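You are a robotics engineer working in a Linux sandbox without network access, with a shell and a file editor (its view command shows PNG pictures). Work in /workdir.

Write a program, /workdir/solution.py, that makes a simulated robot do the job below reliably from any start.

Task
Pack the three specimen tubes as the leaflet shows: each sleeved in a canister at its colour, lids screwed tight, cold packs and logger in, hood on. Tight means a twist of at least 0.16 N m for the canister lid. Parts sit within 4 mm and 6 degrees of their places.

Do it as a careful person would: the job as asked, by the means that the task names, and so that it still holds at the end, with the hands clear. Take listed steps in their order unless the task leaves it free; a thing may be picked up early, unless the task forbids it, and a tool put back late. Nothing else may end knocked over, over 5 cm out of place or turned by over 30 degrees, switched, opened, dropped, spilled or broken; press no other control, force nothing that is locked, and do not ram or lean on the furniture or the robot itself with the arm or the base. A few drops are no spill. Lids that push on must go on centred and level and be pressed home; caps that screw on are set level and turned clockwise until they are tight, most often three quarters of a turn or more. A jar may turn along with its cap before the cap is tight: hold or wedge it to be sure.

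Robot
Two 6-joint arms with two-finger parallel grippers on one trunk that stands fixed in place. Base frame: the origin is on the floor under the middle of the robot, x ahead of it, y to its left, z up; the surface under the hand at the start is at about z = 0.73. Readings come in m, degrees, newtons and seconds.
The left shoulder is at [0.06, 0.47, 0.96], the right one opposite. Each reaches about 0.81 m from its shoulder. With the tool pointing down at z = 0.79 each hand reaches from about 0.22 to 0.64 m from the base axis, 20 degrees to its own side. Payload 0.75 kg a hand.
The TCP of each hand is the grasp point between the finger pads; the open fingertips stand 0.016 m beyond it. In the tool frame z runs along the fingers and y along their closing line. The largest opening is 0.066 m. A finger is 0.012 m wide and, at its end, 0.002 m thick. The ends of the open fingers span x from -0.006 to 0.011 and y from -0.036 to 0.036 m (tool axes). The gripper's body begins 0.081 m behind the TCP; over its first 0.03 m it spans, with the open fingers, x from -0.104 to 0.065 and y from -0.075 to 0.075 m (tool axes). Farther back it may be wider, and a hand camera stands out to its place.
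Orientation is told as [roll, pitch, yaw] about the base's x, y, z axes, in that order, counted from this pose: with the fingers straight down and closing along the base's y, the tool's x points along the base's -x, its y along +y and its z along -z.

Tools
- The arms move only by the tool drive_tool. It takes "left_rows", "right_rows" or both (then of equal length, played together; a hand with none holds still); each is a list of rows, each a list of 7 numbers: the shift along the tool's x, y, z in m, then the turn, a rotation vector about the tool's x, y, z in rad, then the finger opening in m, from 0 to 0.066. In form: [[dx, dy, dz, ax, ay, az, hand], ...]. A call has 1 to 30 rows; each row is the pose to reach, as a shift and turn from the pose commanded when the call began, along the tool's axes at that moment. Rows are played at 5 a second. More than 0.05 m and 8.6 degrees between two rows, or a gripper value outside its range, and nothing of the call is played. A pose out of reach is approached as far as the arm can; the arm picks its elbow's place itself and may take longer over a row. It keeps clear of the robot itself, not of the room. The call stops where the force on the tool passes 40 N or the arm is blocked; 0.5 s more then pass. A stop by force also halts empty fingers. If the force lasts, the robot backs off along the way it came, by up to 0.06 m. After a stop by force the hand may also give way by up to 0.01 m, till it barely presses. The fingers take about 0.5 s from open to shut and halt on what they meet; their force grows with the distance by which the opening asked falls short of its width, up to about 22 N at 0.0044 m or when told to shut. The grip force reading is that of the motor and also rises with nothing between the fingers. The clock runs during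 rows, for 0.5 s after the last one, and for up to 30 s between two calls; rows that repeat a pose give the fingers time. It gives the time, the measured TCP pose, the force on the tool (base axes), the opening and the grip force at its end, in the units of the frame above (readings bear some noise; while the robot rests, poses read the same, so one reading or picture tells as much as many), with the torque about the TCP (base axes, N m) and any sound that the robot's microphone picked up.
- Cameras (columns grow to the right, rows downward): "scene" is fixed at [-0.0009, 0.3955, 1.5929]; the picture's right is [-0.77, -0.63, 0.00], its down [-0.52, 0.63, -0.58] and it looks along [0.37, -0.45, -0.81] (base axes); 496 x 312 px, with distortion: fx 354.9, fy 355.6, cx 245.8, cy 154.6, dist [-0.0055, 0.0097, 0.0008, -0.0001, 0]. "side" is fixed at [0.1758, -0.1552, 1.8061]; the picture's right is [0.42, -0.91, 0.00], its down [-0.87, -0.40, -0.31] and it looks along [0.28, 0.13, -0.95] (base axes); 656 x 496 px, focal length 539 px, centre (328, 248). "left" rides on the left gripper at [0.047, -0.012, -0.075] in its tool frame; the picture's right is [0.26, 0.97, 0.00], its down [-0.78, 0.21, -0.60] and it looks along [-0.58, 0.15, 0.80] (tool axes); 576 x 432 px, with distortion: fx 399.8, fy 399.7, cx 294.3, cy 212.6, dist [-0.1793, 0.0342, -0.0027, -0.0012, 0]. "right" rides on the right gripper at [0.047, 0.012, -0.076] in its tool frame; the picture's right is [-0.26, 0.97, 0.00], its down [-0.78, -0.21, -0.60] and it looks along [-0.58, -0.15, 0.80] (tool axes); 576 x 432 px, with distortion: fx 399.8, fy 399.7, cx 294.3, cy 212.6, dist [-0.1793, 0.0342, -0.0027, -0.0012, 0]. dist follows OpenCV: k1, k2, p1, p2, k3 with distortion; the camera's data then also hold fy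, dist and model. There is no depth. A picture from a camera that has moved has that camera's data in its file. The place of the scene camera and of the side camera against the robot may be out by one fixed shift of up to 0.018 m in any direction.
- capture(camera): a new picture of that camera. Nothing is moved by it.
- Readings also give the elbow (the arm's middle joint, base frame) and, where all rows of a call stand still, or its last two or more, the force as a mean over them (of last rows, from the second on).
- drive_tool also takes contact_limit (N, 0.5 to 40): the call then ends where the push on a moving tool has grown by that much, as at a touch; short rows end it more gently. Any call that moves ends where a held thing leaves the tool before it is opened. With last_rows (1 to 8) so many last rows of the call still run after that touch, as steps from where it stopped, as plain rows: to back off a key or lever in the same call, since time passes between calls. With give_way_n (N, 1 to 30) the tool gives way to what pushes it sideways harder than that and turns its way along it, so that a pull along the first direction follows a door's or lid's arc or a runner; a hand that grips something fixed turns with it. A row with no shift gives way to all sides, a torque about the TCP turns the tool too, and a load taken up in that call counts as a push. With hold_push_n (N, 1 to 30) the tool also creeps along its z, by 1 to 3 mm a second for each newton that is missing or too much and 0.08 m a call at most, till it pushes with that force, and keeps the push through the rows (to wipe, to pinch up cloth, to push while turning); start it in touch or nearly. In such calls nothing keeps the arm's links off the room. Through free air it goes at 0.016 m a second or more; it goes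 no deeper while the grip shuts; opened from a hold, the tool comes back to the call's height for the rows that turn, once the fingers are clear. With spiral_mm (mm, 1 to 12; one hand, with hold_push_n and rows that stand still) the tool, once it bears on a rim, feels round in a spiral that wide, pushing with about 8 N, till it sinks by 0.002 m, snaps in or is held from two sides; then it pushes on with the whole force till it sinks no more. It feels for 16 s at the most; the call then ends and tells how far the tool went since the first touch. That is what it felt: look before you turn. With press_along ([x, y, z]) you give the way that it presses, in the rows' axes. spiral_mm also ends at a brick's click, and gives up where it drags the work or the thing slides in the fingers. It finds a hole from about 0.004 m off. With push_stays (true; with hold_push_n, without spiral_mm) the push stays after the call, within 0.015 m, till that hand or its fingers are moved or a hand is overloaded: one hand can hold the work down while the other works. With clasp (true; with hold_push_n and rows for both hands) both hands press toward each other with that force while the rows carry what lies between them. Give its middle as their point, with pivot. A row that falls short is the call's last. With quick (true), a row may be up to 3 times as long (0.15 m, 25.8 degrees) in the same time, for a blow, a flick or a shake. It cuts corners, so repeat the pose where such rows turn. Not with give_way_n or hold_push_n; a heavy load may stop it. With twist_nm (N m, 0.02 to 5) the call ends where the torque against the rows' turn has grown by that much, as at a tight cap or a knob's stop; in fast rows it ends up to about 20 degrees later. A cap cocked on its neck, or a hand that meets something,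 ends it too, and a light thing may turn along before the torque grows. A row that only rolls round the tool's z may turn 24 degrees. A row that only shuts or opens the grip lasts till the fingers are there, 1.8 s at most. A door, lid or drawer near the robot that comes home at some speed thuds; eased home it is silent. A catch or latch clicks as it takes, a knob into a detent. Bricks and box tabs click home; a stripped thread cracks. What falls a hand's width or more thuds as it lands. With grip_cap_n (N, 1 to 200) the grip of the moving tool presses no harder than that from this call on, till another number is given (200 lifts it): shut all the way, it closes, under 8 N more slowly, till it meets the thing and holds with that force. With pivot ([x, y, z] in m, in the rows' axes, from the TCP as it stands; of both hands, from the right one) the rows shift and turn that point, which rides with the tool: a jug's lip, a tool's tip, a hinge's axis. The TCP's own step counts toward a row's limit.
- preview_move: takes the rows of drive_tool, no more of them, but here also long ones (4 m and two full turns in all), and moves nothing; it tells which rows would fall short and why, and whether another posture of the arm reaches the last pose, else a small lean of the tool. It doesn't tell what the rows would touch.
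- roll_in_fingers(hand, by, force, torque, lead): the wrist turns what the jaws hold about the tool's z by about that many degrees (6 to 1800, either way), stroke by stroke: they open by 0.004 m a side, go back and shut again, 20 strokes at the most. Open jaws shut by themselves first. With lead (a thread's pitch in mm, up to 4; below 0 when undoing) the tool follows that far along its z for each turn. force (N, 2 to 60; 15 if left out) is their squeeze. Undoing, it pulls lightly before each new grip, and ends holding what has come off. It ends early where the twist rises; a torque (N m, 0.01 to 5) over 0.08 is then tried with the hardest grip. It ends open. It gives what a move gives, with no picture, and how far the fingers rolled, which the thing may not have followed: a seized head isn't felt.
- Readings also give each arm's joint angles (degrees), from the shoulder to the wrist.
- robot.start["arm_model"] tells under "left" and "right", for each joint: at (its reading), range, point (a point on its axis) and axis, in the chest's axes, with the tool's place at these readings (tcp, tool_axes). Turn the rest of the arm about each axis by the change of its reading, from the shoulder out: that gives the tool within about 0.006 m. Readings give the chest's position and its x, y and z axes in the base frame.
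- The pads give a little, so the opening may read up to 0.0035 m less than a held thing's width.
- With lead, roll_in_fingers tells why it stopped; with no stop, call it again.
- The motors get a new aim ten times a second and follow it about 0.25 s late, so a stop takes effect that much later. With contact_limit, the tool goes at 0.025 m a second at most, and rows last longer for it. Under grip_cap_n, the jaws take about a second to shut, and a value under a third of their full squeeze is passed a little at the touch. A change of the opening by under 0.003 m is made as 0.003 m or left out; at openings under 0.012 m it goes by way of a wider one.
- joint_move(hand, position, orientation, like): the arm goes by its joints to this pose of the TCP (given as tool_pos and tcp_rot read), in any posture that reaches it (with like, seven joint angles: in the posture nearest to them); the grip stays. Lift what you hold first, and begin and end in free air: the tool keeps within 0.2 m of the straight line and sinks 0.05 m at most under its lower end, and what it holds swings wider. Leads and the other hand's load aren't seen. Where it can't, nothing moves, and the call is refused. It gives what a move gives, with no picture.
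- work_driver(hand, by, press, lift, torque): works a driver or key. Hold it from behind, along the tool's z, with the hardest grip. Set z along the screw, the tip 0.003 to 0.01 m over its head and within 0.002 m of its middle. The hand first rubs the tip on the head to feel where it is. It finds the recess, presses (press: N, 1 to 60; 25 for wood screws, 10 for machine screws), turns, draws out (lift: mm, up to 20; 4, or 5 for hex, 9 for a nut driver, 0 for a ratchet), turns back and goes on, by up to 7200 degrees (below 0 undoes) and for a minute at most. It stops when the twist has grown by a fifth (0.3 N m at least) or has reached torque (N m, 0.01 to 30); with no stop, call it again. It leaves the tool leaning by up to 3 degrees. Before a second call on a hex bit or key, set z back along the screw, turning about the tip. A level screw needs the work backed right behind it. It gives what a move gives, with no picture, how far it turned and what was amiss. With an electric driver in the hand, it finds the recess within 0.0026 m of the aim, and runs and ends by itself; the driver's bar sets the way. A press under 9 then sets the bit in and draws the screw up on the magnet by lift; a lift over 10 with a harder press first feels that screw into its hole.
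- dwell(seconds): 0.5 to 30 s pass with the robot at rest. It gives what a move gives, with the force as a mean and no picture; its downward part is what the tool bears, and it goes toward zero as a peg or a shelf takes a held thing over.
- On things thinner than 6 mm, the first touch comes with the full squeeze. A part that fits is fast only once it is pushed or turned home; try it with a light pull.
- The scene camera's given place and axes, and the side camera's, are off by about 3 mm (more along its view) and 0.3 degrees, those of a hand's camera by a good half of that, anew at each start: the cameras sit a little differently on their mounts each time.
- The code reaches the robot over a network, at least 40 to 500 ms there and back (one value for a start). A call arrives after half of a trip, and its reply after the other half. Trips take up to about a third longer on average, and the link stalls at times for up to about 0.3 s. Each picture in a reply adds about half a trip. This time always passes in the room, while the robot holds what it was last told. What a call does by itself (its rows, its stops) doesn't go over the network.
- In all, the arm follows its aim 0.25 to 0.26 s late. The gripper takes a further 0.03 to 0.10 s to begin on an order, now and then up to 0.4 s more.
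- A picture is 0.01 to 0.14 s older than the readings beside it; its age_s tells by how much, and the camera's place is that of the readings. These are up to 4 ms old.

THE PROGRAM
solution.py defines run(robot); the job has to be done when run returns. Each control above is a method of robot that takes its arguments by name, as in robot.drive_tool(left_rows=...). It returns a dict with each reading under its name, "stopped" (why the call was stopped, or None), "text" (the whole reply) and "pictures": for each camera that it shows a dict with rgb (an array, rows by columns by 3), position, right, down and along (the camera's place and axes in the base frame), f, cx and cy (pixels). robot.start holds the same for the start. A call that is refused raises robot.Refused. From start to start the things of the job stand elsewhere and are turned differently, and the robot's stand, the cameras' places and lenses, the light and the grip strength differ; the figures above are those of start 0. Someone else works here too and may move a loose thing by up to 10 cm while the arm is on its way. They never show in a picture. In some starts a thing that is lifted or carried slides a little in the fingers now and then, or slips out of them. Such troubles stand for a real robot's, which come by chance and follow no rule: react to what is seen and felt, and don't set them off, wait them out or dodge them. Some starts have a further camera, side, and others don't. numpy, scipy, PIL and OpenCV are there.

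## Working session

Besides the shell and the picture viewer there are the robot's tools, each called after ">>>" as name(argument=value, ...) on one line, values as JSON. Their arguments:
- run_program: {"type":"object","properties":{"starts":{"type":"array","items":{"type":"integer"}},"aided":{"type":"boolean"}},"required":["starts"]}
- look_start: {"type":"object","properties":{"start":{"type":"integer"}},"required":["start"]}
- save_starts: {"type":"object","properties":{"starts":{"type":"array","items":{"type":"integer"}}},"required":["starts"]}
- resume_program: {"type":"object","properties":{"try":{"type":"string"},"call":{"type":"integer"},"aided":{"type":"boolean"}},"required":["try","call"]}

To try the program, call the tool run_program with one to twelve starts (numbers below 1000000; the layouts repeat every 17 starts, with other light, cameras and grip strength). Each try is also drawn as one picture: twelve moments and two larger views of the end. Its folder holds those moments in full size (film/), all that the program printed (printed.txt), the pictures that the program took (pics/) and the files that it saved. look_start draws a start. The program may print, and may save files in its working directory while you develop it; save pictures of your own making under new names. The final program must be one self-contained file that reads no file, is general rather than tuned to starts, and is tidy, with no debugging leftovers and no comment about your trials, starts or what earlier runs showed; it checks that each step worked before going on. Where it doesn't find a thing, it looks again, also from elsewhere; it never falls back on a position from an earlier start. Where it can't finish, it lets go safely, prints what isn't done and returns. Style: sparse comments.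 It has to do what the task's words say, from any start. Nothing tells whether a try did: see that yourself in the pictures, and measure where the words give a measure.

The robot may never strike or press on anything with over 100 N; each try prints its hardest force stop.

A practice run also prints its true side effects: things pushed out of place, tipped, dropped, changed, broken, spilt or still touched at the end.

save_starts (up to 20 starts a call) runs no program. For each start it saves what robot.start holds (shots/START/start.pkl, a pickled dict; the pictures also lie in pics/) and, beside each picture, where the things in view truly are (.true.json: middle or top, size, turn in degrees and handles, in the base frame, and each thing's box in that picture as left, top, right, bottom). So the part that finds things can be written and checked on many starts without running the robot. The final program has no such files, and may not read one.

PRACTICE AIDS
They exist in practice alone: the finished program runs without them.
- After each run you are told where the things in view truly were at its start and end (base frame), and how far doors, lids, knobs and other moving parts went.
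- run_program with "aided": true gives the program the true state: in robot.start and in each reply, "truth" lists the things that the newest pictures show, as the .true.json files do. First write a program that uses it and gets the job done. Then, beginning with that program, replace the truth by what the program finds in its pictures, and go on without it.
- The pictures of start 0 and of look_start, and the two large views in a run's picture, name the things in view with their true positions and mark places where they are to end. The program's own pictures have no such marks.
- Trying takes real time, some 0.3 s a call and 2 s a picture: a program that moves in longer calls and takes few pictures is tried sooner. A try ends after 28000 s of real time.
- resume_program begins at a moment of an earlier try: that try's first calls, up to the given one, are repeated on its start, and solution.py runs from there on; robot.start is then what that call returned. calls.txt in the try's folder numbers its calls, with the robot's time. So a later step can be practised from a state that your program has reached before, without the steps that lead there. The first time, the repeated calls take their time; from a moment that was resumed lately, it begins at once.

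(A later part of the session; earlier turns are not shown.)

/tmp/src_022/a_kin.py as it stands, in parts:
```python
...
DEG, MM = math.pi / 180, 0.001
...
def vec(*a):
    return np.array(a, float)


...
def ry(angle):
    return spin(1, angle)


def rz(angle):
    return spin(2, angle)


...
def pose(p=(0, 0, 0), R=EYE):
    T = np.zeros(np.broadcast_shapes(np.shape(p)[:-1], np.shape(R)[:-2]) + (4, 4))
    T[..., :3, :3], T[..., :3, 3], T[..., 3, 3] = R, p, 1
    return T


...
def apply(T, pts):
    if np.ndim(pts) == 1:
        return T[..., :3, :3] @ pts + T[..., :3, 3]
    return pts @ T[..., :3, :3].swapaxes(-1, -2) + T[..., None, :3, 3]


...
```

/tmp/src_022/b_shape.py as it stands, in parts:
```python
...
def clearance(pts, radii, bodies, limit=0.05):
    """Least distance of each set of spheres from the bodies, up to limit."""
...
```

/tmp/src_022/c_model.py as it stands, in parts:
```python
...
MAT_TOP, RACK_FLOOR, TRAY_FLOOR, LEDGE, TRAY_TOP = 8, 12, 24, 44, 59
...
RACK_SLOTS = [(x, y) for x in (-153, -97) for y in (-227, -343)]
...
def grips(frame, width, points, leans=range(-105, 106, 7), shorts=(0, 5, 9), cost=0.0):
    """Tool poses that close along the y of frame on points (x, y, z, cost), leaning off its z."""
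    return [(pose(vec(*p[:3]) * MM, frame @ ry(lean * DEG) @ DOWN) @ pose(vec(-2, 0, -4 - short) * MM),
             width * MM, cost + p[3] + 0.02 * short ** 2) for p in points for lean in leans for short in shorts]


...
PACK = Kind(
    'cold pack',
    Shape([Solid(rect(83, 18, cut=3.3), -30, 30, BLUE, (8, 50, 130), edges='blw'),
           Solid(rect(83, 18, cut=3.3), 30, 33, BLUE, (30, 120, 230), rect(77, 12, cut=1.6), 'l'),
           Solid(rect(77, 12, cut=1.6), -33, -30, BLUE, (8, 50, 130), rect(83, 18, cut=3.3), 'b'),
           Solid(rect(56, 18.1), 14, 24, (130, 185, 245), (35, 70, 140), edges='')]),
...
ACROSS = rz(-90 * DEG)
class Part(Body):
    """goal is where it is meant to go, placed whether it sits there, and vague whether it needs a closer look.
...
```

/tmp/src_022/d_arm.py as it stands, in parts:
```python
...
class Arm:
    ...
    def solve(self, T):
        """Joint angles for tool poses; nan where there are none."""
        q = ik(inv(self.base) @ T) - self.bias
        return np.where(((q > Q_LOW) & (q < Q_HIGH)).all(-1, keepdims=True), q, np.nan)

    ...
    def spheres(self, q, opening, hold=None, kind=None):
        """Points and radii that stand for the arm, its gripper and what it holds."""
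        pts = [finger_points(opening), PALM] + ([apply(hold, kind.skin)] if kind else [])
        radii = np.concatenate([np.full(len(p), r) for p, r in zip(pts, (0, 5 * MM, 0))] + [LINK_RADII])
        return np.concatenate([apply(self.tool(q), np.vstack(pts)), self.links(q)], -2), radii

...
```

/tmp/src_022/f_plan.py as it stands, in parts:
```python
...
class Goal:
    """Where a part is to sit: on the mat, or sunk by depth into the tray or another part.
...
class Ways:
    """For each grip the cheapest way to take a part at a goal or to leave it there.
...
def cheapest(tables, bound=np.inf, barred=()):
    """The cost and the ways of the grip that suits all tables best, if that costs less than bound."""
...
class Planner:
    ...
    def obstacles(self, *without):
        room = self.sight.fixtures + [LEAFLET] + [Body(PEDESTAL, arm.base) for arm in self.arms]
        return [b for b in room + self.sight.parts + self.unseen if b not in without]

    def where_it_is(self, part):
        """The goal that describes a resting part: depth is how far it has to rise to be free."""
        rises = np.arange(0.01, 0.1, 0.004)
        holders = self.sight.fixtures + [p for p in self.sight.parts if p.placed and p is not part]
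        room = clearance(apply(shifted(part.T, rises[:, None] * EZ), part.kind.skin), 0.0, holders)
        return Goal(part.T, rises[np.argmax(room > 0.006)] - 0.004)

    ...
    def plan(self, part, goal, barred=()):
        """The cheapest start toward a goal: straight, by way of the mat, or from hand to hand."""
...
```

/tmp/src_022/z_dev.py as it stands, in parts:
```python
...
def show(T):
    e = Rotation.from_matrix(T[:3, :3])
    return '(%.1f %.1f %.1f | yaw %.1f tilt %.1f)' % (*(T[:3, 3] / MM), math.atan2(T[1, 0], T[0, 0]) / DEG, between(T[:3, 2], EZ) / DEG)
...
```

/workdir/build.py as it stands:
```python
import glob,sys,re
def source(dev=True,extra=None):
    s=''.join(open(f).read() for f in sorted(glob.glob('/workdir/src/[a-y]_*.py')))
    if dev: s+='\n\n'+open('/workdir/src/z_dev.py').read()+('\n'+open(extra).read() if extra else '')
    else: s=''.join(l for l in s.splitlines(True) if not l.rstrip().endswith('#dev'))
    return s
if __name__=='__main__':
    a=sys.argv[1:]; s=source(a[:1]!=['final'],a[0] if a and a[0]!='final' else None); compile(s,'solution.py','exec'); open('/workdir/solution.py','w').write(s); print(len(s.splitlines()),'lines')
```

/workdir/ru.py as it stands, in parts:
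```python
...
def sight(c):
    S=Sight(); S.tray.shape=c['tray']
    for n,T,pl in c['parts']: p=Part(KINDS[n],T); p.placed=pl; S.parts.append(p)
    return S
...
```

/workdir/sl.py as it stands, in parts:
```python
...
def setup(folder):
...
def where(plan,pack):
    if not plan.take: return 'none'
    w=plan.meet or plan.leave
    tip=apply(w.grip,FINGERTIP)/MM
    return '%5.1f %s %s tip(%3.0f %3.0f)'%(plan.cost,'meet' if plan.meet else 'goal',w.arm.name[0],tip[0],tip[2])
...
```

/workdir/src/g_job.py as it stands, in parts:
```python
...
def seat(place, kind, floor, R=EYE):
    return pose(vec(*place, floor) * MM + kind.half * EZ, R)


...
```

```bash
cd /workdir && export OMP_NUM_THREADS=1 && cat > /tmp/t5.py <<'EOF'
import sys; sys.path.insert(0,"/workdir")
from sl import *
p=setup('runs/022_start69')
x,y,yaw=-233.8,-416.7,-92.5
for z in (9.1,10.8):
  for s in (90,-90):
    part=Part(PACK,pose(vec(x,y,z)*MM,rz((yaw+90)*DEG)@ry(s*DEG)@rz(-90*DEG))); p.sight.parts.append(part)
    start=p.planner.where_it_is(part)
    obs=p.planner.obstacles(part)
    print(z,s,show(part.T),[round(float(clearance(apply(part.T,PACK.skin),0.0,[o],0.1))/MM,1) for o in obs])
    w=Ways(p.right,PACK,start,obs,0.0)
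    print('   ',cheapest([w],30)[0])
    for place in ((-57,63),(57,63)):
        goal=Goal(seat(place,PACK,TRAY_FLOOR,ACROSS),0.035,0.024,p.sight.tray,lean=True)
        print('   ',place,where(p.planner.plan(part,goal),part))
    p.sight.parts.remove(part)
EOF
python /tmp/t5.py; cat src/c_model.py
```

```text
9.1 90 (-233.8 -416.7 9.1 | yaw -92.5 tilt 90.0) [100.0, 4.2, 0.0, 100.0, 28.2, 100.0, 100.0, 100.0, 39.6, 100.0, 100.0, 100.0, 100.0, 100.0, 100.0, 100.0, 100.0]
    inf
    (-57, 63) none
    (57, 63) none
9.1 -90 (-233.8 -416.7 9.1 | yaw -92.5 tilt 90.0) [100.0, 4.2, 0.0, 100.0, 28.2, 100.0, 100.0, 100.0, 39.6, 100.0, 100.0, 100.0, 100.0, 100.0, 100.0, 100.0, 100.0]
    inf
    (-57, 63) none
    (57, 63) none
10.8 90 (-233.8 -416.7 10.8 | yaw -92.5 tilt 90.0) [100.0, 4.2, 1.7, 100.0, 28.2, 100.0, 100.0, 100.0, 39.6, 100.0, 100.0, 100.0, 100.0, 100.0, 100.0, 100.0, 100.0]
    inf
    (-57, 63) none
    (57, 63) none
10.8 -90 (-233.8 -416.7 10.8 | yaw -92.5 tilt 90.0) [100.0, 4.2, 1.7, 100.0, 28.2, 100.0, 100.0, 100.0, 39.6, 100.0, 100.0, 100.0, 100.0, 100.0, 100.0, 100.0, 100.0]
    inf
    (-57, 63) none
    (57, 63) none


# ---------------------------------------------------------------- the bench, its parts and the gripper

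MAT_TOP, RACK_FLOOR, TRAY_FLOOR, LEDGE, TRAY_TOP = 8, 12, 24, 44, 59
MAT_X, MAT_Y, MAT_BORDER = (-195, 138.6), (-426, 430), 5
TABLE_FRONT, TABLE_LEFT = -255, 500
POCKETS = [(0, 78), (0, 0), (0, -78)]
SLOTS = [(57, 63), (57, -63), (-57, 63), (-57, -63)]
LOGGER_SLOT, LABEL_X = (-57, 0), -35
TUBE_HOLES = [(105, 210), (105, 290), (105, 370)]
RACK_SLOTS = [(x, y) for x in (-153, -97) for y in (-227, -343)]
STAND = (-155, -60)
COLOURS = {'red': (240, 35, 40), 'yellow': (250, 220, 55), 'green': (22, 190, 65)}
WHITE, SLATE, GREY = (235, 228, 222), (40, 45, 62), (130, 128, 130)


def tray_shape(labels):
    holes = []
    for lx, ly, (x, y) in ([(47.1, 47.1, p) for p in POCKETS] + [(19.5, 84.4, p) for p in SLOTS]
                           + [(17.3, 27.4, LOGGER_SLOT)]):
        holes += [Solid(rect(lx, ly, x, y), TRAY_FLOOR, TRAY_TOP - 1.99, (125, 122, 125), (35, 38, 48), edges='lb'),
                  Solid(rect(lx, ly, x, y), TRAY_TOP - 2, TRAY_TOP + 0.01, WHITE, GREY, rect(lx + 4, ly + 4, x, y), '')]
    return Shape([Solid(rect(186, 260.2), MAT_TOP, LEDGE, WHITE, (55, 65, 75), edges='lw'),
                  Solid(rect(152.2, 226.5), LEDGE - 0.1, TRAY_TOP - 2, WHITE, (60, 62, 70), edges='lb'),
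                  Solid(rect(152.2, 226.5), TRAY_TOP - 2, TRAY_TOP, WHITE, GREY, rect(148.2, 222.5), '')]
                 + [Solid(rect(11.3, 33.4, LABEL_X, y), TRAY_TOP - 1, TRAY_TOP + 0.1, COLOURS[name], edges='l')
                    for name, (_, y) in zip(labels, POCKETS)], holes)


def slab(xs, ys, z0, z1, top, wall=None, edges='l'):
    return Shape([Solid(rect(np.ptp(xs), np.ptp(ys), np.mean(xs), np.mean(ys)), z0, z1, top, wall, edges=edges)])


def rack(lx, ly, x, y, top):
    return Body(Shape([Solid(rect(lx, ly, x, y), MAT_TOP, top, SLATE, (18, 20, 28))]), slop=0.8 * MM)


MAT = Body(slab(MAT_X, MAT_Y, 0, MAT_TOP, (110, 150, 130), (110, 150, 130)), slop=2 * MM)
TABLE = Body(slab((TABLE_FRONT, 700), (-1500, TABLE_LEFT), -30, 0, (190, 182, 182)), slop=4 * MM)
RACKS = [rack(33.5, 199, 105.4, 290.5, 36.7), rack(92, 220, -125, -285.3, 22.8), rack(35.5, 47.4, *STAND, 23.2)]
PEDESTAL = Shape([Solid(rect(520, 960, -140), -360, -113, SLATE), Solid(circle(212), -114, -65, SLATE)])
LEAFLET = Body(slab((0, 40), (-300, 300), 0, 340, WHITE), pose((0.15, 0, 0), ry(22 * DEG)))


class Kind:
    """A sort of part: its shape, its turns about z that look alike, the axes that may point up and its grips."""

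    def __init__(self, name, shape, turns, ups, grips, mass, stands=False):
        self.name, self.shape, self.mass, self.stands = name, shape, mass, stands
        self.detour = 2.5
        self.round = turns > 4
        self.turns = pose(R=rz(np.arange(turns) * 2 * math.pi / turns))
        self.ups, self.half = ups, shape.hi[2]
        self.grips, self.widths, self.costs = map(np.array, zip(*grips))
        fine = clearance(apply(self.grips, PALM), 0.0, [Body(shape)]) > 3 * MM
        self.grips, self.widths, self.costs = self.grips[fine], self.widths[fine], self.costs[fine]
        rings = [(s.low, s.high) for s in shape.solids]
        self.skin = np.vstack([(a + t * (b - a))[::4 if len(a) > 16 else 1] for a, b in rings for t in (0, 0.5, 1)])
        if not self.round:
            self.skin = np.vstack([self.skin] + [box_points(s.middle - s.half, s.middle + s.half, 0.03)
                                                 for s in shape.solids[:1]])

    def height(self, T):
        """How far the origin lies above the lowest point."""
        return -(self.shape.corners @ T[2, :3]).min()


def box_points(lo, hi, step):
    pts = grid(*(np.linspace(a, b, int((b - a) / step) + 2) for a, b in zip(lo, hi)))
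    return pts[(np.isclose(pts, lo) | np.isclose(pts, hi)).any(1)]


def grips(frame, width, points, leans=range(-105, 106, 7), shorts=(0, 5, 9), cost=0.0):
    """Tool poses that close along the y of frame on points (x, y, z, cost), leaning off its z."""
    return [(pose(vec(*p[:3]) * MM, frame @ ry(lean * DEG) @ DOWN) @ pose(vec(-2, 0, -4 - short) * MM),
             width * MM, cost + p[3] + 0.02 * short ** 2) for p in points for lean in leans for short in shorts]


def on_axis(*heights):
    return [(0, 0, z, cost) for z, cost in heights]


FINGER_Z = vec(16, 12, 7, 1, -6, -14, -22, -31, -40, -50, -60, -70)
FINGER = np.vstack([np.c_[np.interp(FINGER_Z, (-60, 16), x), np.interp(FINGER_Z, (-70, 16), y), FINGER_Z]
                    for x in ((-35, -6), (-5, 2.5), (25, 11)) for y in ((0, 0), (42, 3))]) * MM
FINGERTIP = vec(2.5, 0, 16) * MM
BLOCKS = [((-38, -75, -115), (20, 75, -73)), ((-104, -22, -125), (-38, 22, -77)), ((20, -28, -105), (62, 28, -75))]
PALM = np.vstack([box_points(vec(*lo) * MM, vec(*hi) * MM, 0.024) for lo, hi in BLOCKS])
PALM = PALM[PALM[:, 2] > -0.106]


def finger_points(opening):
    half = FINGER + (0, opening / 2, 0)
    return np.vstack([half, half * (1, -1, 1)])


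@functools.lru_cache(100)
def gripper_shape(opening, grow=0.0):
    """Fingers in slices, and the blocks behind them."""
    def cut(z, side):
        x = [np.interp(z, (-60, 16), ends) for ends in ((-35 - grow, -6 - grow), (25 + grow, 11 + grow))]
        y = np.interp(z, (-70, 16), (42, 3))
        return rect(x[1] - x[0], y + grow, np.mean(x), side * (opening / MM + y + grow) / 2)
    levels = (-70, 16 + grow) if grow else (-70, -50, -34, -20, -8, 4, 16)
    fingers = [Solid(cut(a, side), a, b, SLATE, high=cut(b, side))
               for a, b in zip(levels, levels[1:]) for side in (1, -1)]
    blocks = [slab((lo[0], hi[0]), (lo[1], hi[1]), lo[2], hi[2], SLATE).solids[0] for lo, hi in BLOCKS]
    return Shape(fingers + blocks + [Solid(rect(70, 70), -230, -110, SLATE)])


IVORY, FOAM, ORANGE, BLUE = (225, 215, 200), (165, 168, 185), (250, 120, 50), (45, 140, 245)
CHARCOAL, INK, NAVY = (45, 48, 62), (12, 16, 27), (35, 85, 240)
CANISTER = Kind(
    'canister',
    Shape([Solid(rect(46, 46, cut=3.4), -33, 18.6, IVORY, (120, 125, 115)),
           Solid(circle(44), 18, 33, IVORY, (150, 150, 140), edges='lw')],
          [Solid(circle(37.1), -30, 33.1, (100, 100, 100), (55, 57, 62), edges='l')]),
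    4, (EZ, EY, -EZ), grips(EYE, 46, on_axis((16, 0.3), (11, 0), (0, 0), (-12, 0.2))), 0.04, True)
SLEEVE = Kind(
    'sleeve',
    Shape([Solid(circle(35.3), -36, 38, FOAM, (65, 75, 90), edges='lw'),
           Solid(circle(32), -38, -36, FOAM, (65, 75, 90), circle(35.3), 'b')],
          [Solid(circle(18), -35, 38.1, (15, 15, 22), (15, 15, 22), edges='l')]),
    24, (EZ, EY, -EZ), grips(EYE, 35.3, on_axis((33, 0.6), (28, 0.2), (20, 0), (5, 0), (-12, 0.2))), 0.01, True)
TUBES = {name: Kind(
    name + ' tube',
    Shape([Solid(circle(16.5), -42, -13, (150, 135, 95), (115, 105, 80), edges='w'),
           Solid(circle(13), -44, -42, (150, 135, 95), (115, 105, 80), circle(16.5), 'b'),
           Solid(circle(16.5), -13, 30, (170, 170, 175), (135, 140, 155), edges='w'),
           Solid(circle(17.1), 29, 44, colour, vec(*colour) * 0.6)]),
    24, (EZ, EY), grips(EYE, 17, on_axis((38, 0.2), (33, 0), (20, 0), (0, 0), (-20, 0.2))), 0.015)
    for name, colour in COLOURS.items()}
LID = Kind(
    'lid',
    Shape([Solid(circle(51.7), -25, 25, ORANGE, (160, 55, 15))],
          [Solid(circle(45), -25.1, 22, (110, 40, 12), (70, 22, 8), edges='b')]),
    24, (EZ, EY, -EZ), grips(EYE, 52, on_axis((17, 0.3), (10, 0), (0, 0), (-10, 0.2))), 0.03, True)
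PACK = Kind(
    'cold pack',
    Shape([Solid(rect(83, 18, cut=3.3), -30, 30, BLUE, (8, 50, 130), edges='blw'),
           Solid(rect(83, 18, cut=3.3), 30, 33, BLUE, (30, 120, 230), rect(77, 12, cut=1.6), 'l'),
           Solid(rect(77, 12, cut=1.6), -33, -30, BLUE, (8, 50, 130), rect(83, 18, cut=3.3), 'b'),
           Solid(rect(56, 18.1), 14, 24, (130, 185, 245), (35, 70, 140), edges='')]),
    2, (EZ, EY, EX),
    grips(EYE, 18, [(x, 0, z, (x / 30) ** 2 + c) for x in (0, -15, 15, -28, 28) for z, c in ((24, 0.3), (16, 0))]
          + [(x, 0, 25, 3.0) for x in (-36, 36)], range(-91, 92, 7), (0, 6))
    + [grip for a in (90, -90) for grip in grips(rx(a * DEG), 66, [(0, 0, 0, 0)], (-14, -7, 0, 7, 14), (14,), -3.0)],
    0.08)
LOGGER = Kind(
    'logger',
    Shape([Solid(rect(26, 16, cut=2), -32, 32, CHARCOAL, INK),
           Solid(rect(26, 16, cut=2), 32, 34, CHARCOAL, INK, rect(22, 12, cut=0.9), ''),
           Solid(rect(22, 12, cut=0.9), -34, -32, CHARCOAL, INK, rect(26, 16, cut=2), 'b'),
           Solid(rect(20, 0.1, 0, -8), 17, 29, (150, 175, 160), (55, 80, 85)),
           Solid(rect(7, 1, 0, -8), 6.5, 13.5, (30, 160, 70), (12, 70, 40), edges='')]),
    1, (EZ, EY, -EY, EX, -EX),
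    [grip for k in range(4) for grip in grips(rz(k * 90 * DEG), 26 if k % 2 else 16,
                                              on_axis((29, 0.4), (24, 0.1), (10, 0), (-10, 0.2)))], 0.03)
HOOD = Kind(
    'hood',
    Shape([Solid(rect(259.6, 185, cut=2), -63, 37.1, (245, 240, 235), (65, 75, 85)),
           Solid(rect(79.5, 19.6, cut=2), 37, 61, NAVY, (5, 20, 110), edges='bw'),
           Solid(rect(79.5, 19.6, cut=2), 61, 63, NAVY, (25, 70, 220), rect(75.5, 15.6, cut=1), 'b')]),
    1, (EZ,),
    [grip for k in (0, 2) for grip in grips(rz(k * 90 * DEG), 20, [(x, 0, 54, (x / 10) ** 2) for x in (0, -8, 8)],
                                            range(-63, 64, 3), (0, 3))], 0.25)


HOMES = {PACK: RACK_SLOTS, LOGGER: [STAND], **{kind: TUBE_HOLES for kind in TUBES.values()}}
ACROSS = rz(-90 * DEG)


class Part(Body):
    """goal is where it is meant to go, placed whether it sits there, and vague whether it needs a closer look.

    odds are the evidence for its pose and for those, turned about, that have the same outline.
    """

    def __init__(self, kind, T):
        super().__init__(kind.shape, T, 0.35 * MM)
        self.kind = kind
        self.holder, self.goal, self.placed = None, None, False
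        self.merit, self.seen, self.vague = 0.0, 0, False
        self.odds = np.zeros({SLEEVE: 2, LID: 2, PACK: 2, LOGGER: 4}.get(kind, 0))
        if kind is PACK:
            self.odds[1] = -1.2 * T[2, 2]
```

```bash
cd /workdir && export OMP_NUM_THREADS=1 && cat > /tmp/t5.py <<'EOF'
import sys; sys.path.insert(0,"/workdir")
from sl import *
p=setup('runs/022_start69')
print(p.right.base[:3,3]/MM)
x,y,yaw=-233.8,-416.7,-92.5
part=Part(PACK,pose(vec(x,y,9.1)*MM,rz((yaw+90)*DEG)@ry(90*DEG)@rz(-90*DEG))); p.sight.parts.append(part)
start=p.planner.where_it_is(part)
obs=p.planner.obstacles(part)
w=Ways(p.right,PACK,start,obs,0.0)
for g in np.argsort(w.floor)[:8]:
    v=w.costs[g].argmin(); T=w.poses[v]@w.grips[g]; q=p.right.solve(T)
    print(g,w.floor[g].round(1),w.widths[g],show(T),[round(float(clearance(*p.right.spheres(q,0.066),[o],0.1))/MM,1) for o in obs])
EOF
python /tmp/t5.py; grep -n "^found hood\|^bench\|^found cold" runs/022_start69/notes.txt; sed -n 1,400p src/d_arm.py
```

```text
[-428. -354.  230.]
644 0.6 0.066 (-234.1 -423.0 26.1 | yaw 87.5 tilt 166.0) [100.0, 3.4, 9.1, 100.0, 26.0, 100.0, 100.0, 100.0, -8.6, 100.0, 100.0, 100.0, 100.0, 100.0, 100.0, 100.0, 100.0]
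643 0.7 0.066 (-234.0 -420.9 26.7 | yaw 87.5 tilt 173.0) [100.0, 3.9, 10.1, 100.0, 24.2, 100.0, 100.0, 100.0, -7.9, 100.0, 100.0, 100.0, 100.0, 100.0, 100.0, 100.0, 100.0]
649 0.9 0.066 (-233.5 -410.4 26.1 | yaw -92.5 tilt 166.0) [100.0, 2.7, 9.1, 100.0, 17.0, 100.0, 100.0, 100.0, -5.5, 100.0, 100.0, 100.0, 100.0, 100.0, 100.0, 98.5, 100.0]
642 1.1 0.066 (-233.9 -418.7 27.1 | yaw 87.5 tilt 180.0) [100.0, 3.9, 11.1, 100.0, 21.9, 100.0, 100.0, 100.0, -7.5, 100.0, 100.0, 100.0, 100.0, 100.0, 100.0, 100.0, 100.0]
648 1.2 0.066 (-233.6 -412.5 26.7 | yaw -92.5 tilt 173.0) [100.0, 3.3, 10.1, 100.0, 18.5, 100.0, 100.0, 100.0, -6.0, 100.0, 100.0, 100.0, 100.0, 100.0, 100.0, 99.2, 100.0]
647 1.4 0.066 (-233.7 -414.7 27.1 | yaw -92.5 tilt 180.0) [100.0, 4.0, 11.1, 100.0, 20.4, 100.0, 100.0, 100.0, -6.5, 100.0, 100.0, 100.0, 100.0, 100.0, 100.0, 99.6, 100.0]
641 1.5 0.066 (-233.8 -416.5 27.2 | yaw 87.5 tilt 173.0) [100.0, 3.1, 10.0, 100.0, 19.8, 100.0, 100.0, 100.0, -7.0, 100.0, 100.0, 100.0, 100.0, 100.0, 100.0, 100.0, 100.0]
646 1.7 0.066 (-233.8 -416.9 27.2 | yaw -92.5 tilt 173.0) [100.0, 4.1, 10.0, 100.0, 22.7, 100.0, 100.0, 100.0, -7.0, 100.0, 100.0, 100.0, 100.0, 100.0, 100.0, 100.0, 100.0]
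1:bench (488.0 -116.0 730.0 | yaw 0.0 tilt 0.0) 0.66
105:found cold pack (-97.0 -227.4 45.0 | yaw -90.3 tilt 0.0) 0.65
107:found cold pack (-152.6 -227.3 45.0 | yaw -89.9 tilt 0.0) 0.64
109:found cold pack (-95.8 -343.4 45.0 | yaw -89.1 tilt 0.0) 0.59
160:found hood (41.4 -295.4 70.9 | yaw 90.2 tilt 0.3) 0.6
176:found cold pack (-233.8 -416.7 9.1 | yaw -92.5 tilt 89.9) 0.54


# ---------------------------------------------------------------- one arm: its calibration and its motion

FULL_OPEN, WIDE = 0.066, 0.063
SAG_PER_NM = vec(0, 0.155, 0.157, 0.55, 0.3, 0.3) * DEG
FRICTION = vec(0.15, 0.2, 0.4, 0.16, 0.17, 0.18) * DEG
FRICTION_PER_NM = vec(0, 0.08, 0, 0, 0, 0) * DEG
MODEL_DOUBT = np.r_[[0.015] * 3, vec(0.5, 0.5, 1.5, 1, 0.7, 0.7, 3, 2.5, 2.5) * DEG, [0.002] * 3, [0.2 * DEG] * 3]
LINK_RADII = np.r_[[0.05] * 4, [0.045] * 7, 0.04, 0.04]


def covariance(shift, turn):
    """From spreads in mm and degrees, each one number or three."""
    return np.diag(np.r_[np.ones(3) * shift * MM, np.ones(3) * turn * DEG] ** 2)


VIEW_NOISE = covariance(0.35, 0.08)


def eased(n):
    t = np.arange(1, n + 1) / n
    return t * t * (3 - 2 * t)


class Arm:
    """Joint angles q are as read; the true tool pose is base * fk(q + bias), learnt from the hand camera."""

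    def __init__(self, robot, name, world):
        self.robot, self.name = robot, name
        self.side = 1 if name == 'left' else -1
        self.shoulder = pose((0.06, 0.47 * self.side, 0.96))
        self.opening, self.part, self.hold, self.first_hold = FULL_OPEN, None, None, None
        self.read(robot.start)
        self.command, self.adrift = self.reading, True
        self.sag, self.friction = np.zeros(6), FRICTION
        self.read_mount = inv(self.reading) @ Picture(robot.start['pictures'][name]).read
        self.given_base = inv(world) @ self.shoulder
        self.base, self.bias, self.mount = self.given_base, np.zeros(6), self.read_mount
        self.doubt, self.views = np.diag(MODEL_DOUBT ** 2), []
        self.home = ik(pose((0.2, -0.04 * self.side, 0.12), leaning(0, 0)))
        self.other = None

    def read(self, reply):
        a, flip = np.asarray(reply[self.name + '_joint angles']), -self.side
        self.q = vec(flip * a[0], a[1], a[3] - 90, flip * a[4], a[5], flip * a[6]) * DEG
        self.width = reply[self.name + '_width']
        self.force = np.asarray(reply[self.name + '_wrist_force'])
        self.moment = np.asarray(reply[self.name + '_moment'])
        self.reading = pose(reply[self.name + '_tool_pos'], from_rpy(reply[self.name + '_tcp_rot']))
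        self.sharpen(self.reading, 0.04)

    def sharpen(self, reading, turn):
        """Takes the rounding out of the joint angles with the help of a tool pose."""
        T, points, axes = chain(self.q)
        J, W = twists(axes, points, T[:3, 3]), np.linalg.inv(covariance(0.05, turn))
        miss = gap(inv(self.shoulder) @ reading, T)
        self.q = self.q + np.linalg.solve(J.T @ W @ J + np.eye(6) / (0.04 * DEG) ** 2, J.T @ W @ miss)
        if self.part and self.part.holder is self:
            self.part.T = self.tool() @ self.hold

    def tool(self, q=None):
        return self.base @ fk((self.q if q is None else q) + self.bias)

    def solve(self, T):
        """Joint angles for tool poses; nan where there are none."""
        q = ik(inv(self.base) @ T) - self.bias
        return np.where(((q > Q_LOW) & (q < Q_HIGH)).all(-1, keepdims=True), q, np.nan)

    def camera(self, q):
        """The camera's pose and how it changes with the calibration."""
        T, points, axes = chain(q + self.bias)
        T = self.base @ T @ self.mount
        at, R = T[:3, 3], T[:3, :3]
        return T, np.hstack([np.eye(6)[:, :3], twists(EYE, self.base[:3, 3], at),
                             twists(axes @ self.base[:3, :3].T, apply(self.base, points), at), np.kron(np.eye(2), R)])

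    def learn(self, q, T, information, slope):
        """Adds a view whose edges put the camera near T, and fits the calibration to all views."""
        damp = np.linalg.inv(np.eye(6) + information @ VIEW_NOISE)
        A, b = damp @ information, damp @ slope
        self.views.append((q, T, A, b, np.linalg.pinv(A + 1e-3 * np.eye(6))))
        for rounds in range(4 if len(self.views) < 10 else 1):
            hessian = np.diag(MODEL_DOUBT ** -2)
            gradient = -hessian @ np.r_[gap(self.base, self.given_base), self.bias,
                                        gap(inv(self.read_mount) @ self.mount, pose())]
            for k, (q, T, A, b, spread) in enumerate(self.views):
                expected, H = self.camera(q)
                pull = b - A @ gap(expected, T)
                fresh = rounds == 0 and k == len(self.views) - 1
                weight = 1 if fresh else 1 / (1 + pull @ spread @ pull / 40)
                hessian, gradient = hessian + weight * H.T @ A @ H, gradient + weight * H.T @ pull
            self.doubt = np.linalg.inv(hessian)
            step = self.doubt @ gradient
            self.base, self.bias = nudged(self.base, step[:6]), self.bias + step[6:12]
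            self.mount = self.mount @ pose(step[12:15], rot(step[15:]))

    def links(self, q):
        """Centres of spheres of LINK_RADII along the arm."""
        T, points, _ = chain(q + self.bias)
        elbow, wrist = points[..., 2:3, :], points[..., 3:4, :]
        t = np.linspace(0, 1, 7)[:, None]
        return apply(self.base, np.concatenate([elbow * vec(0.3, 0.5, 0.7, 0.85)[:, None], elbow + t * (wrist - elbow),
                                                wrist + vec(0.035, 0.07)[:, None] * T[..., None, :3, 2]], -2))

    def spheres(self, q, opening, hold=None, kind=None):
        """Points and radii that stand for the arm, its gripper and what it holds."""
        pts = [finger_points(opening), PALM] + ([apply(hold, kind.skin)] if kind else [])
        radii = np.concatenate([np.full(len(p), r) for p, r in zip(pts, (0, 5 * MM, 0))] + [LINK_RADII])
        return np.concatenate([apply(self.tool(q), np.vstack(pts)), self.links(q)], -2), radii

    def bodies(self, q=None, opening=None, grow=0.0):
        """The gripper and the links as bodies."""
        q = self.q if q is None else q
        links = self.links(q)
        found = [Body(gripper_shape(round(self.width if opening is None else opening, 3), grow), self.tool(q))]
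        for a, b in ((self.base[:3, 3], links[4]), (links[4], links[10])):
            link = Shape([Solid(rect(90, 90), -45, norm(b - a) / MM + 45, SLATE)])
            found.append(Body(link, pose(a, levelled(pose(), unit(b - a))[:3, :3].T)))
        return found

    def aims(self, q, ways):
        """The joint commands that bring soft, sticking joints to q, as they move the given ways."""
        torques = weight_torques(q, self.part.kind.mass if self.part else 0.0)
        return q - SAG_PER_NM * torques - self.sag + ways * (self.friction + FRICTION_PER_NM * np.abs(torques))

    def call(self, control, **options):
        try:
            reply = getattr(self.robot, control)(**options)
        except self.robot.Refused as refusal:
            raise Setback(f'{control} was refused: {refusal}') from refusal
        self.read(reply)
        self.other.read(reply)
        return reply

    def lose_track(self):
        self.command, self.adrift = self.shoulder @ fk(self.aims(self.q, 0)), True

    def regain_track(self):
        """In free air, makes the commanded pose known again; rows are counted from it."""
        if self.adrift:
            q = np.clip(self.q, Q_LOW, Q_HIGH - vec(0, 1, 0, 0, 0, 0) * DEG)
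            command = self.shoulder @ fk(self.aims(q, 0))
            like = np.insert(q / DEG * vec(-self.side, 1, 1, -self.side, 1, -self.side) + (0, 0, 90, 0, 0, 0), 2, 0)
            self.call('joint_move', hand=self.name, position=command[:3, 3].tolist(),
                      orientation=to_rpy(command[:3, :3]).tolist(), like=like.tolist())
            self.command, self.adrift = command, False

    def rows(self, commands):
        local = inv(self.command) @ commands
        return np.c_[local[:, :3, 3], rotvec(local[:, :3, :3]), np.full(len(local), self.opening)]

    def commands(self, path, slight=0.015 * DEG):
        """The poses to command for joint angles, and the way in which each joint moves last.

        A joint's friction is made up for where it moves by more than slight in a row.
        """
        full = np.vstack([self.q, path])
        ways = np.tanh(np.diff(full, axis=0) / slight)
        ways[-1] = np.tanh((path[-1] - full[max(len(path) - 3, 0)]) / (2 * slight))
        aims = self.aims(path, ways)
        filled = [self.command]
        for command in self.shoulder @ fk(np.vstack([aims, aims[-1], self.aims(path[-1], 0)])):
            d = gap(command, filled[-1])
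            n = int(max(norm(d[:3]) / 0.049, norm(d[3:]) / (8.4 * DEG))) + 1
            filled += [nudged(filled[-1], d * k / n) for k in range(1, n)] + [command]
        return np.array(filled[1:]), ways[-1]

    def reaches(self, path):
        """Whether the robot would let the arm follow these joint angles."""
        if np.isnan(path).any():
            return False
        rows = self.rows(self.commands(path)[0])
        rows = rows[np.linspace(0, len(rows) - 1, min(len(rows), 30)).astype(int)]
        return 'short by' not in self.robot.preview_move(**{self.name + '_rows': rows.tolist()})['text']

    def send(self, commands, **options):
        """Plays commanded poses (base frame); returns why they were cut short, or None."""
        while len(commands):
            rows = self.rows(commands[:30])
            rows = rows[:1 + np.argmax(np.r_[norm(rows[1:, 3:6]) > 2.8, True])]
            reply = self.call('drive_tool', **{self.name + '_rows': rows.tolist()}, **options)
            stopped = reply['stopped'] or next((line for line in reply['text'].split('\n') if 'short by' in line), None)
            if stopped:
                self.lose_track()
                return stopped
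            self.command, commands = commands[len(rows) - 1], commands[len(rows):]
        return None

    def play(self, path, free=False, slight=0.015 * DEG, **options):
        """Follows joint angles, one set to a row; in free air it learns how the joints fall short."""
        if np.isnan(path).any():
            raise Setback(f'out of the {self.name} arm\'s reach')
        start = self.q
        commands, ways = self.commands(path, slight)
        stopped = self.send(commands, **options)
        if free and not stopped and norm(gap(self.tool(), self.tool(path[-1])) * (1, 1, 1, 0.2, 0.2, 0.2)) > 0.02:
            self.lose_track()
            return f'the {self.name} hand is off its course'
        if free and not stopped and not self.adrift:
            error = np.clip(self.q - path[-1], -0.4 * DEG, 0.4 * DEG) * (np.abs(path[-1] - start) > 0.5 * DEG)
            note('servo', self.name, (self.q - path[-1]) / DEG, ways.round(), mmdeg(gap(self.tool(), self.tool(path[-1]))))  #dev
            self.sag, self.friction = self.sag + 0.1 * error, self.friction - 0.08 * error * ways
        return stopped

    def set_fingers(self, opening, squeeze=200):
        self.opening = float(np.clip(opening, 0, FULL_OPEN))
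        return self.send(np.array([self.command] * (2 if opening else 5)), grip_cap_n=squeeze)

    def swing(self, a, b, step=0.036):
        """Rows along a straight line in joint space."""
        T = fk(a + np.linspace(0, 1, 7)[:, None] * (b - a))
        length = max(norm(np.diff(T[:, :3, 3], axis=0)).max() * 6, 0.25 * np.abs(b - a).max(),
                     0.32 * 6 * norm(rotvec(T[1:, :3, :3] @ T[:-1, :3, :3].swapaxes(1, 2))).max())
        return a + eased(int(1.4 * length / step) + 2)[:, None] * (b - a)

    def line(self, A, B, step=0.012):
        """Rows along a straight line of the tool; they hold nan where it is out of reach."""
        d = gap(B, A)
        n = int(1.4 * max(norm(d[:3]), 0.32 * norm(d[3:])) / step) + 2
        return self.solve(np.array([nudged(A, d * t) for t in eased(n)]))

    def glide(self, T, step=0.012, **options):
        path = self.line(self.tool(), T, step)
        if np.isnan(path[-1]).any():
            raise Setback(f'out of the {self.name} arm\'s reach')
        return self.play(path[~np.isnan(path).any(1)], **options)

    def trail(self, poses, step):
        """Rows through tool poses in straight lines."""
        return np.vstack([self.line(A, B, step) for A, B in zip([self.tool()] + poses, poses)])

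    def take(self, part):
        """Notes that the fingers hold a part as it now stands."""
        self.hold = inv(self.tool()) @ part.T
        self.first_hold = self.first_hold if self.part is part else self.hold
        self.part, part.holder = part, self

    def give_up(self):
        if self.part.holder is self:
            self.part.holder = None
        self.part = self.hold = None

    def miss(self, T, point):
        """How far a point that rides with the tool is from where the tool pose T would have it."""
        return apply(T, point) - apply(self.tool(), point)

    def settle(self, T, point=vec(0, 0, 0), tolerance=1.0 * MM):
        """Goes to T in free air, and again while a point that rides with the tool is not where T has it."""
        for _ in range(3):
            stopped = self.glide(T, 0.008, free=True)
            note('settle', self.name, (self.miss(T, point) / MM).round(1))  #dev
            if stopped or norm(self.miss(T, point) * (1, 1, 0.4)) < tolerance:
                break
        return stopped
```

```bash
cd /workdir && export OMP_NUM_THREADS=1 && cat > /tmp/t5.py <<'EOF'
import sys; sys.path.insert(0,"/workdir")
from sl import *
p=setup('runs/022_start69')
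OFF={0:(0,0),1:(.05,-.05),4:(.05,0),5:(.05,.05),7:(.05,.1),11:(.1,0),15:(.1,.05)}
for lay,(ox,oy) in OFF.items():
  for arm in p.arms:
    arm.base=pose(vec(0.06-0.455-ox,0.47*arm.side+0.07-oy,0.23))
  print('layout',lay)
  for x,y,yaw in ((-233.8,-416.7,-92.5),(-231,-417,-90),(-231,-300,-90)):
    part=Part(PACK,pose(vec(x,y,9.1)*MM,rz((yaw+90)*DEG)@ry(90*DEG)@rz(-90*DEG))); p.sight.parts.append(part)
    s='  %s'%((x,y),)
    for place in ((-57,63),(57,63)):
        goal=Goal(seat(place,PACK,TRAY_FLOOR,ACROSS),0.035,0.024,p.sight.tray,lean=True)
        s+='  %s %s'%(place,where(p.planner.plan(part,goal),part))
    print(s,flush=True)
    p.sight.parts.remove(part)
EOF
python /tmp/t5.py; for n in 64 65 66 67 68 69 70 71 72 73 74 75; do echo -n "$n L$((n%17)): "; grep "^found cold" runs/022_start$n/notes.txt | head -4 | grep -v "tilt 0\.\|tilt 1\.[0-9])" | tr '\n' ' '; echo; done
```

```text
layout 0
  (-233.8, -416.7)  (-57, 63) none  (57, 63) none
  (-231, -417)  (-57, 63) none  (57, 63) none
  (-231, -300)  (-57, 63) none  (57, 63) none
layout 1
  (-233.8, -416.7)  (-57, 63)   6.2 meet l tip(-24  12)  (57, 63)  11.7 meet l tip(-31  22)
  (-231, -417)  (-57, 63)   6.7 meet l tip(-24  12)  (57, 63)  12.1 meet l tip(-31  22)
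  (-231, -300)  (-57, 63)   7.1 meet l tip(-24  12)  (57, 63)  12.2 meet l tip( 31  21)
layout 4
  (-233.8, -416.7)  (-57, 63)   6.3 meet l tip(-24  12)  (57, 63)   6.6 meet l tip(-18  18)
  (-231, -417)  (-57, 63)   6.8 meet l tip(-24  12)  (57, 63)   7.2 meet l tip(-24  12)
  (-231, -300)  (-57, 63)   7.1 meet l tip(-24  12)  (57, 63)   7.1 meet l tip(-24  12)
layout 5
  (-233.8, -416.7)  (-57, 63)   6.4 meet l tip(-24  12)  (57, 63)   6.4 meet l tip(-24  12)
  (-231, -417)  (-57, 63)   6.9 meet l tip(-24  12)  (57, 63)   6.9 meet l tip(-24  12)
  (-231, -300)  (-57, 63)   6.8 meet l tip(-24  12)  (57, 63)   6.9 meet l tip(-24  12)
layout 7
  (-233.8, -416.7)  (-57, 63)   6.5 meet l tip(-24  12)  (57, 63)   6.6 meet l tip(-24  12)
  (-231, -417)  (-57, 63)   6.9 meet l tip(-24  12)  (57, 63)   6.9 meet l tip(-24  12)
  (-231, -300)  (-57, 63)   6.7 meet l tip(-24  12)  (57, 63)   6.7 meet l tip(-24  12)
layout 11
  (-233.8, -416.7)  (-57, 63)   6.1 meet l tip(-24  12)  (57, 63)  15.4 meet l tip(-31  22)
  (-231, -417)  (-57, 63)   6.5 meet l tip(-24  12)  (57, 63)  15.8 meet l tip(-31  22)
  (-231, -300)  (-57, 63)   6.8 meet l tip(-24  12)  (57, 63)  15.8 meet l tip( 31  22)
layout 15
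  (-233.8, -416.7)  (-57, 63)   6.1 meet l tip(-24  12)  (57, 63)  11.2 meet l tip( 32  21)
  (-231, -417)  (-57, 63)   6.5 meet l tip(-24  12)  (57, 63)  11.4 meet l tip( 32  21)
  (-231, -300)  (-57, 63)   6.8 meet l tip(-24  12)  (57, 63)  11.3 meet l tip( 32  21)
64 L13: 
65 L14: found cold pack (-185.0 -475.3 9.3 | yaw -45.1 tilt 90.1) 0.52 
66 L15: found cold pack (-178.2 -475.7 9.2 | yaw -35.1 tilt 89.9) 0.47 
67 L16: 
68 L0: 
69 L1: found cold pack (-233.8 -416.7 9.1 | yaw -92.5 tilt 89.9) 0.54 
70 L2: found cold pack (-157.6 -478.7 9.1 | yaw -2.6 tilt 90.1) 0.58 
71 L3: found cold pack (-96.6 -479.5 9.0 | yaw 23.4 tilt 90.1) 0.58 
72 L4: 
73 L5: found cold pack (-232.9 -321.2 9.2 | yaw -90.0 tilt 89.9) 0.56 found cold pack (-110.6 -477.5 9.0 | yaw 13.7 tilt 90.0) 0.55 
74 L6: found cold pack (-162.6 -468.3 9.1 | yaw -3.1 tilt 90.0) 0.55 
75 L7: 
```

```bash
cd /workdir && export OMP_NUM_THREADS=1 && cat > /tmp/t6.py <<'EOF'
import sys; sys.path.insert(0,"/workdir")
from sl import *
p=setup('runs/022_start69')
OFF={0:(0,0),1:(.05,-.05),4:(.05,0),5:(.05,.05),7:(.05,.1),11:(.1,0),15:(.1,.05)}
for lay,(ox,oy) in OFF.items():
  for arm in p.arms:
    arm.base=pose(vec(0.06-0.455-ox,0.47*arm.side+0.07-oy,0.23))
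  print('layout',lay)
  for order in ([(57,63),(-57,63),(57,-63),(-57,-63)],[(-57,63),(57,63),(57,-63),(-57,-63)]):
    added=[]; s='  '
    for place in order:
        goal=Goal(seat(place,PACK,TRAY_FLOOR,ACROSS),0.035,0.024,p.sight.tray,lean=True)
        part=Part(PACK,seat(RACK_SLOTS[2],PACK,12,ACROSS)); p.sight.parts.append(part)
        s+=' | %s %s'%(place,where(p.planner.plan(part,goal),part))
        part.T=goal.T; part.placed=True; added.append(part)
    print(s,flush=True)
    for part in added: p.sight.parts.remove(part)
EOF
python /tmp/t6.py
```

```text
layout 0
   | (57, 63)   5.4 goal r tip(  2  18) | (-57, 63)   3.4 goal r tip(-28  12) | (57, -63)   3.4 goal r tip( 14  12) | (-57, -63)   3.1 goal r tip( 14  18)
   | (-57, 63)   3.4 goal r tip(-28  12) | (57, 63)   5.4 goal r tip(  2  18) | (57, -63)   3.4 goal r tip( 14  12) | (-57, -63)   3.1 goal r tip( 14  18)
layout 1
   | (57, 63)   6.4 goal r tip(-13  18) | (-57, 63)   3.4 goal r tip(-28  12) | (57, -63)   3.9 goal r tip( 28  18) | (-57, -63)   3.1 goal r tip( 14  18)
   | (-57, 63)   3.4 goal r tip(-28  12) | (57, 63)   6.4 goal r tip(-13  18) | (57, -63)   3.9 goal r tip( 28  18) | (-57, -63)   3.1 goal r tip( 14  18)
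layout 4
   | (57, 63)   6.4 meet l tip(-18  18) | (-57, 63)   3.5 goal r tip(-14  18) | (57, -63)   4.6 goal r tip(-14  18) | (-57, -63)   3.1 goal r tip( 14  18)
   | (-57, 63)   3.5 goal r tip(-14  18) | (57, 63)   6.4 meet l tip(-18  18) | (57, -63)   4.6 goal r tip(-14  18) | (-57, -63)   3.1 goal r tip( 14  18)
layout 5
   | (57, 63)   6.2 meet l tip( 18  18) | (-57, 63)   4.1 goal r tip(-11  13) | (57, -63)   5.4 goal r tip( 25  19) | (-57, -63)   3.3 goal r tip( 14  18)
   | (-57, 63)   4.1 goal r tip(-11  13) | (57, 63)   6.2 meet l tip( 18  18) | (57, -63)   5.4 goal r tip( 25  19) | (-57, -63)   3.3 goal r tip( 14  18)
layout 7
   | (57, 63)   6.1 meet l tip( 18  18) | (-57, 63)   6.1 meet l tip( 18  18) | (57, -63)   6.3 goal r tip( 33  20) | (-57, -63)   4.0 goal r tip( 15  18)
   | (-57, 63)   6.1 meet l tip( 18  18) | (57, 63)   6.1 meet l tip( 18  18) | (57, -63)   6.3 goal r tip( 33  20) | (-57, -63)   4.0 goal r tip( 15  18)
layout 11
   | (57, 63)  15.6 meet l tip(-31  22) | (-57, 63)   4.2 goal r tip(-11  13) | (57, -63)   6.1 goal r tip(-25  19) | (-57, -63)   3.3 goal r tip( 14  18)
   | (-57, 63)   4.2 goal r tip(-11  13) | (57, 63)  15.6 meet l tip(-31  22) | (57, -63)   6.1 goal r tip(-25  19) | (-57, -63)   3.3 goal r tip( 14  18)
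layout 15
   | (57, 63)  11.2 meet l tip(-31  21) | (-57, 63)   6.2 meet l tip( 18  18) | (57, -63)   9.0 goal r tip(-32  20) | (-57, -63)   4.0 goal r tip( 15  18)
   | (-57, 63)   6.2 meet l tip( 18  18) | (57, 63)  11.2 meet l tip(-31  21) | (57, -63)   9.0 goal r tip(-32  20) | (-57, -63)   4.0 goal r tip( 15  18)
```

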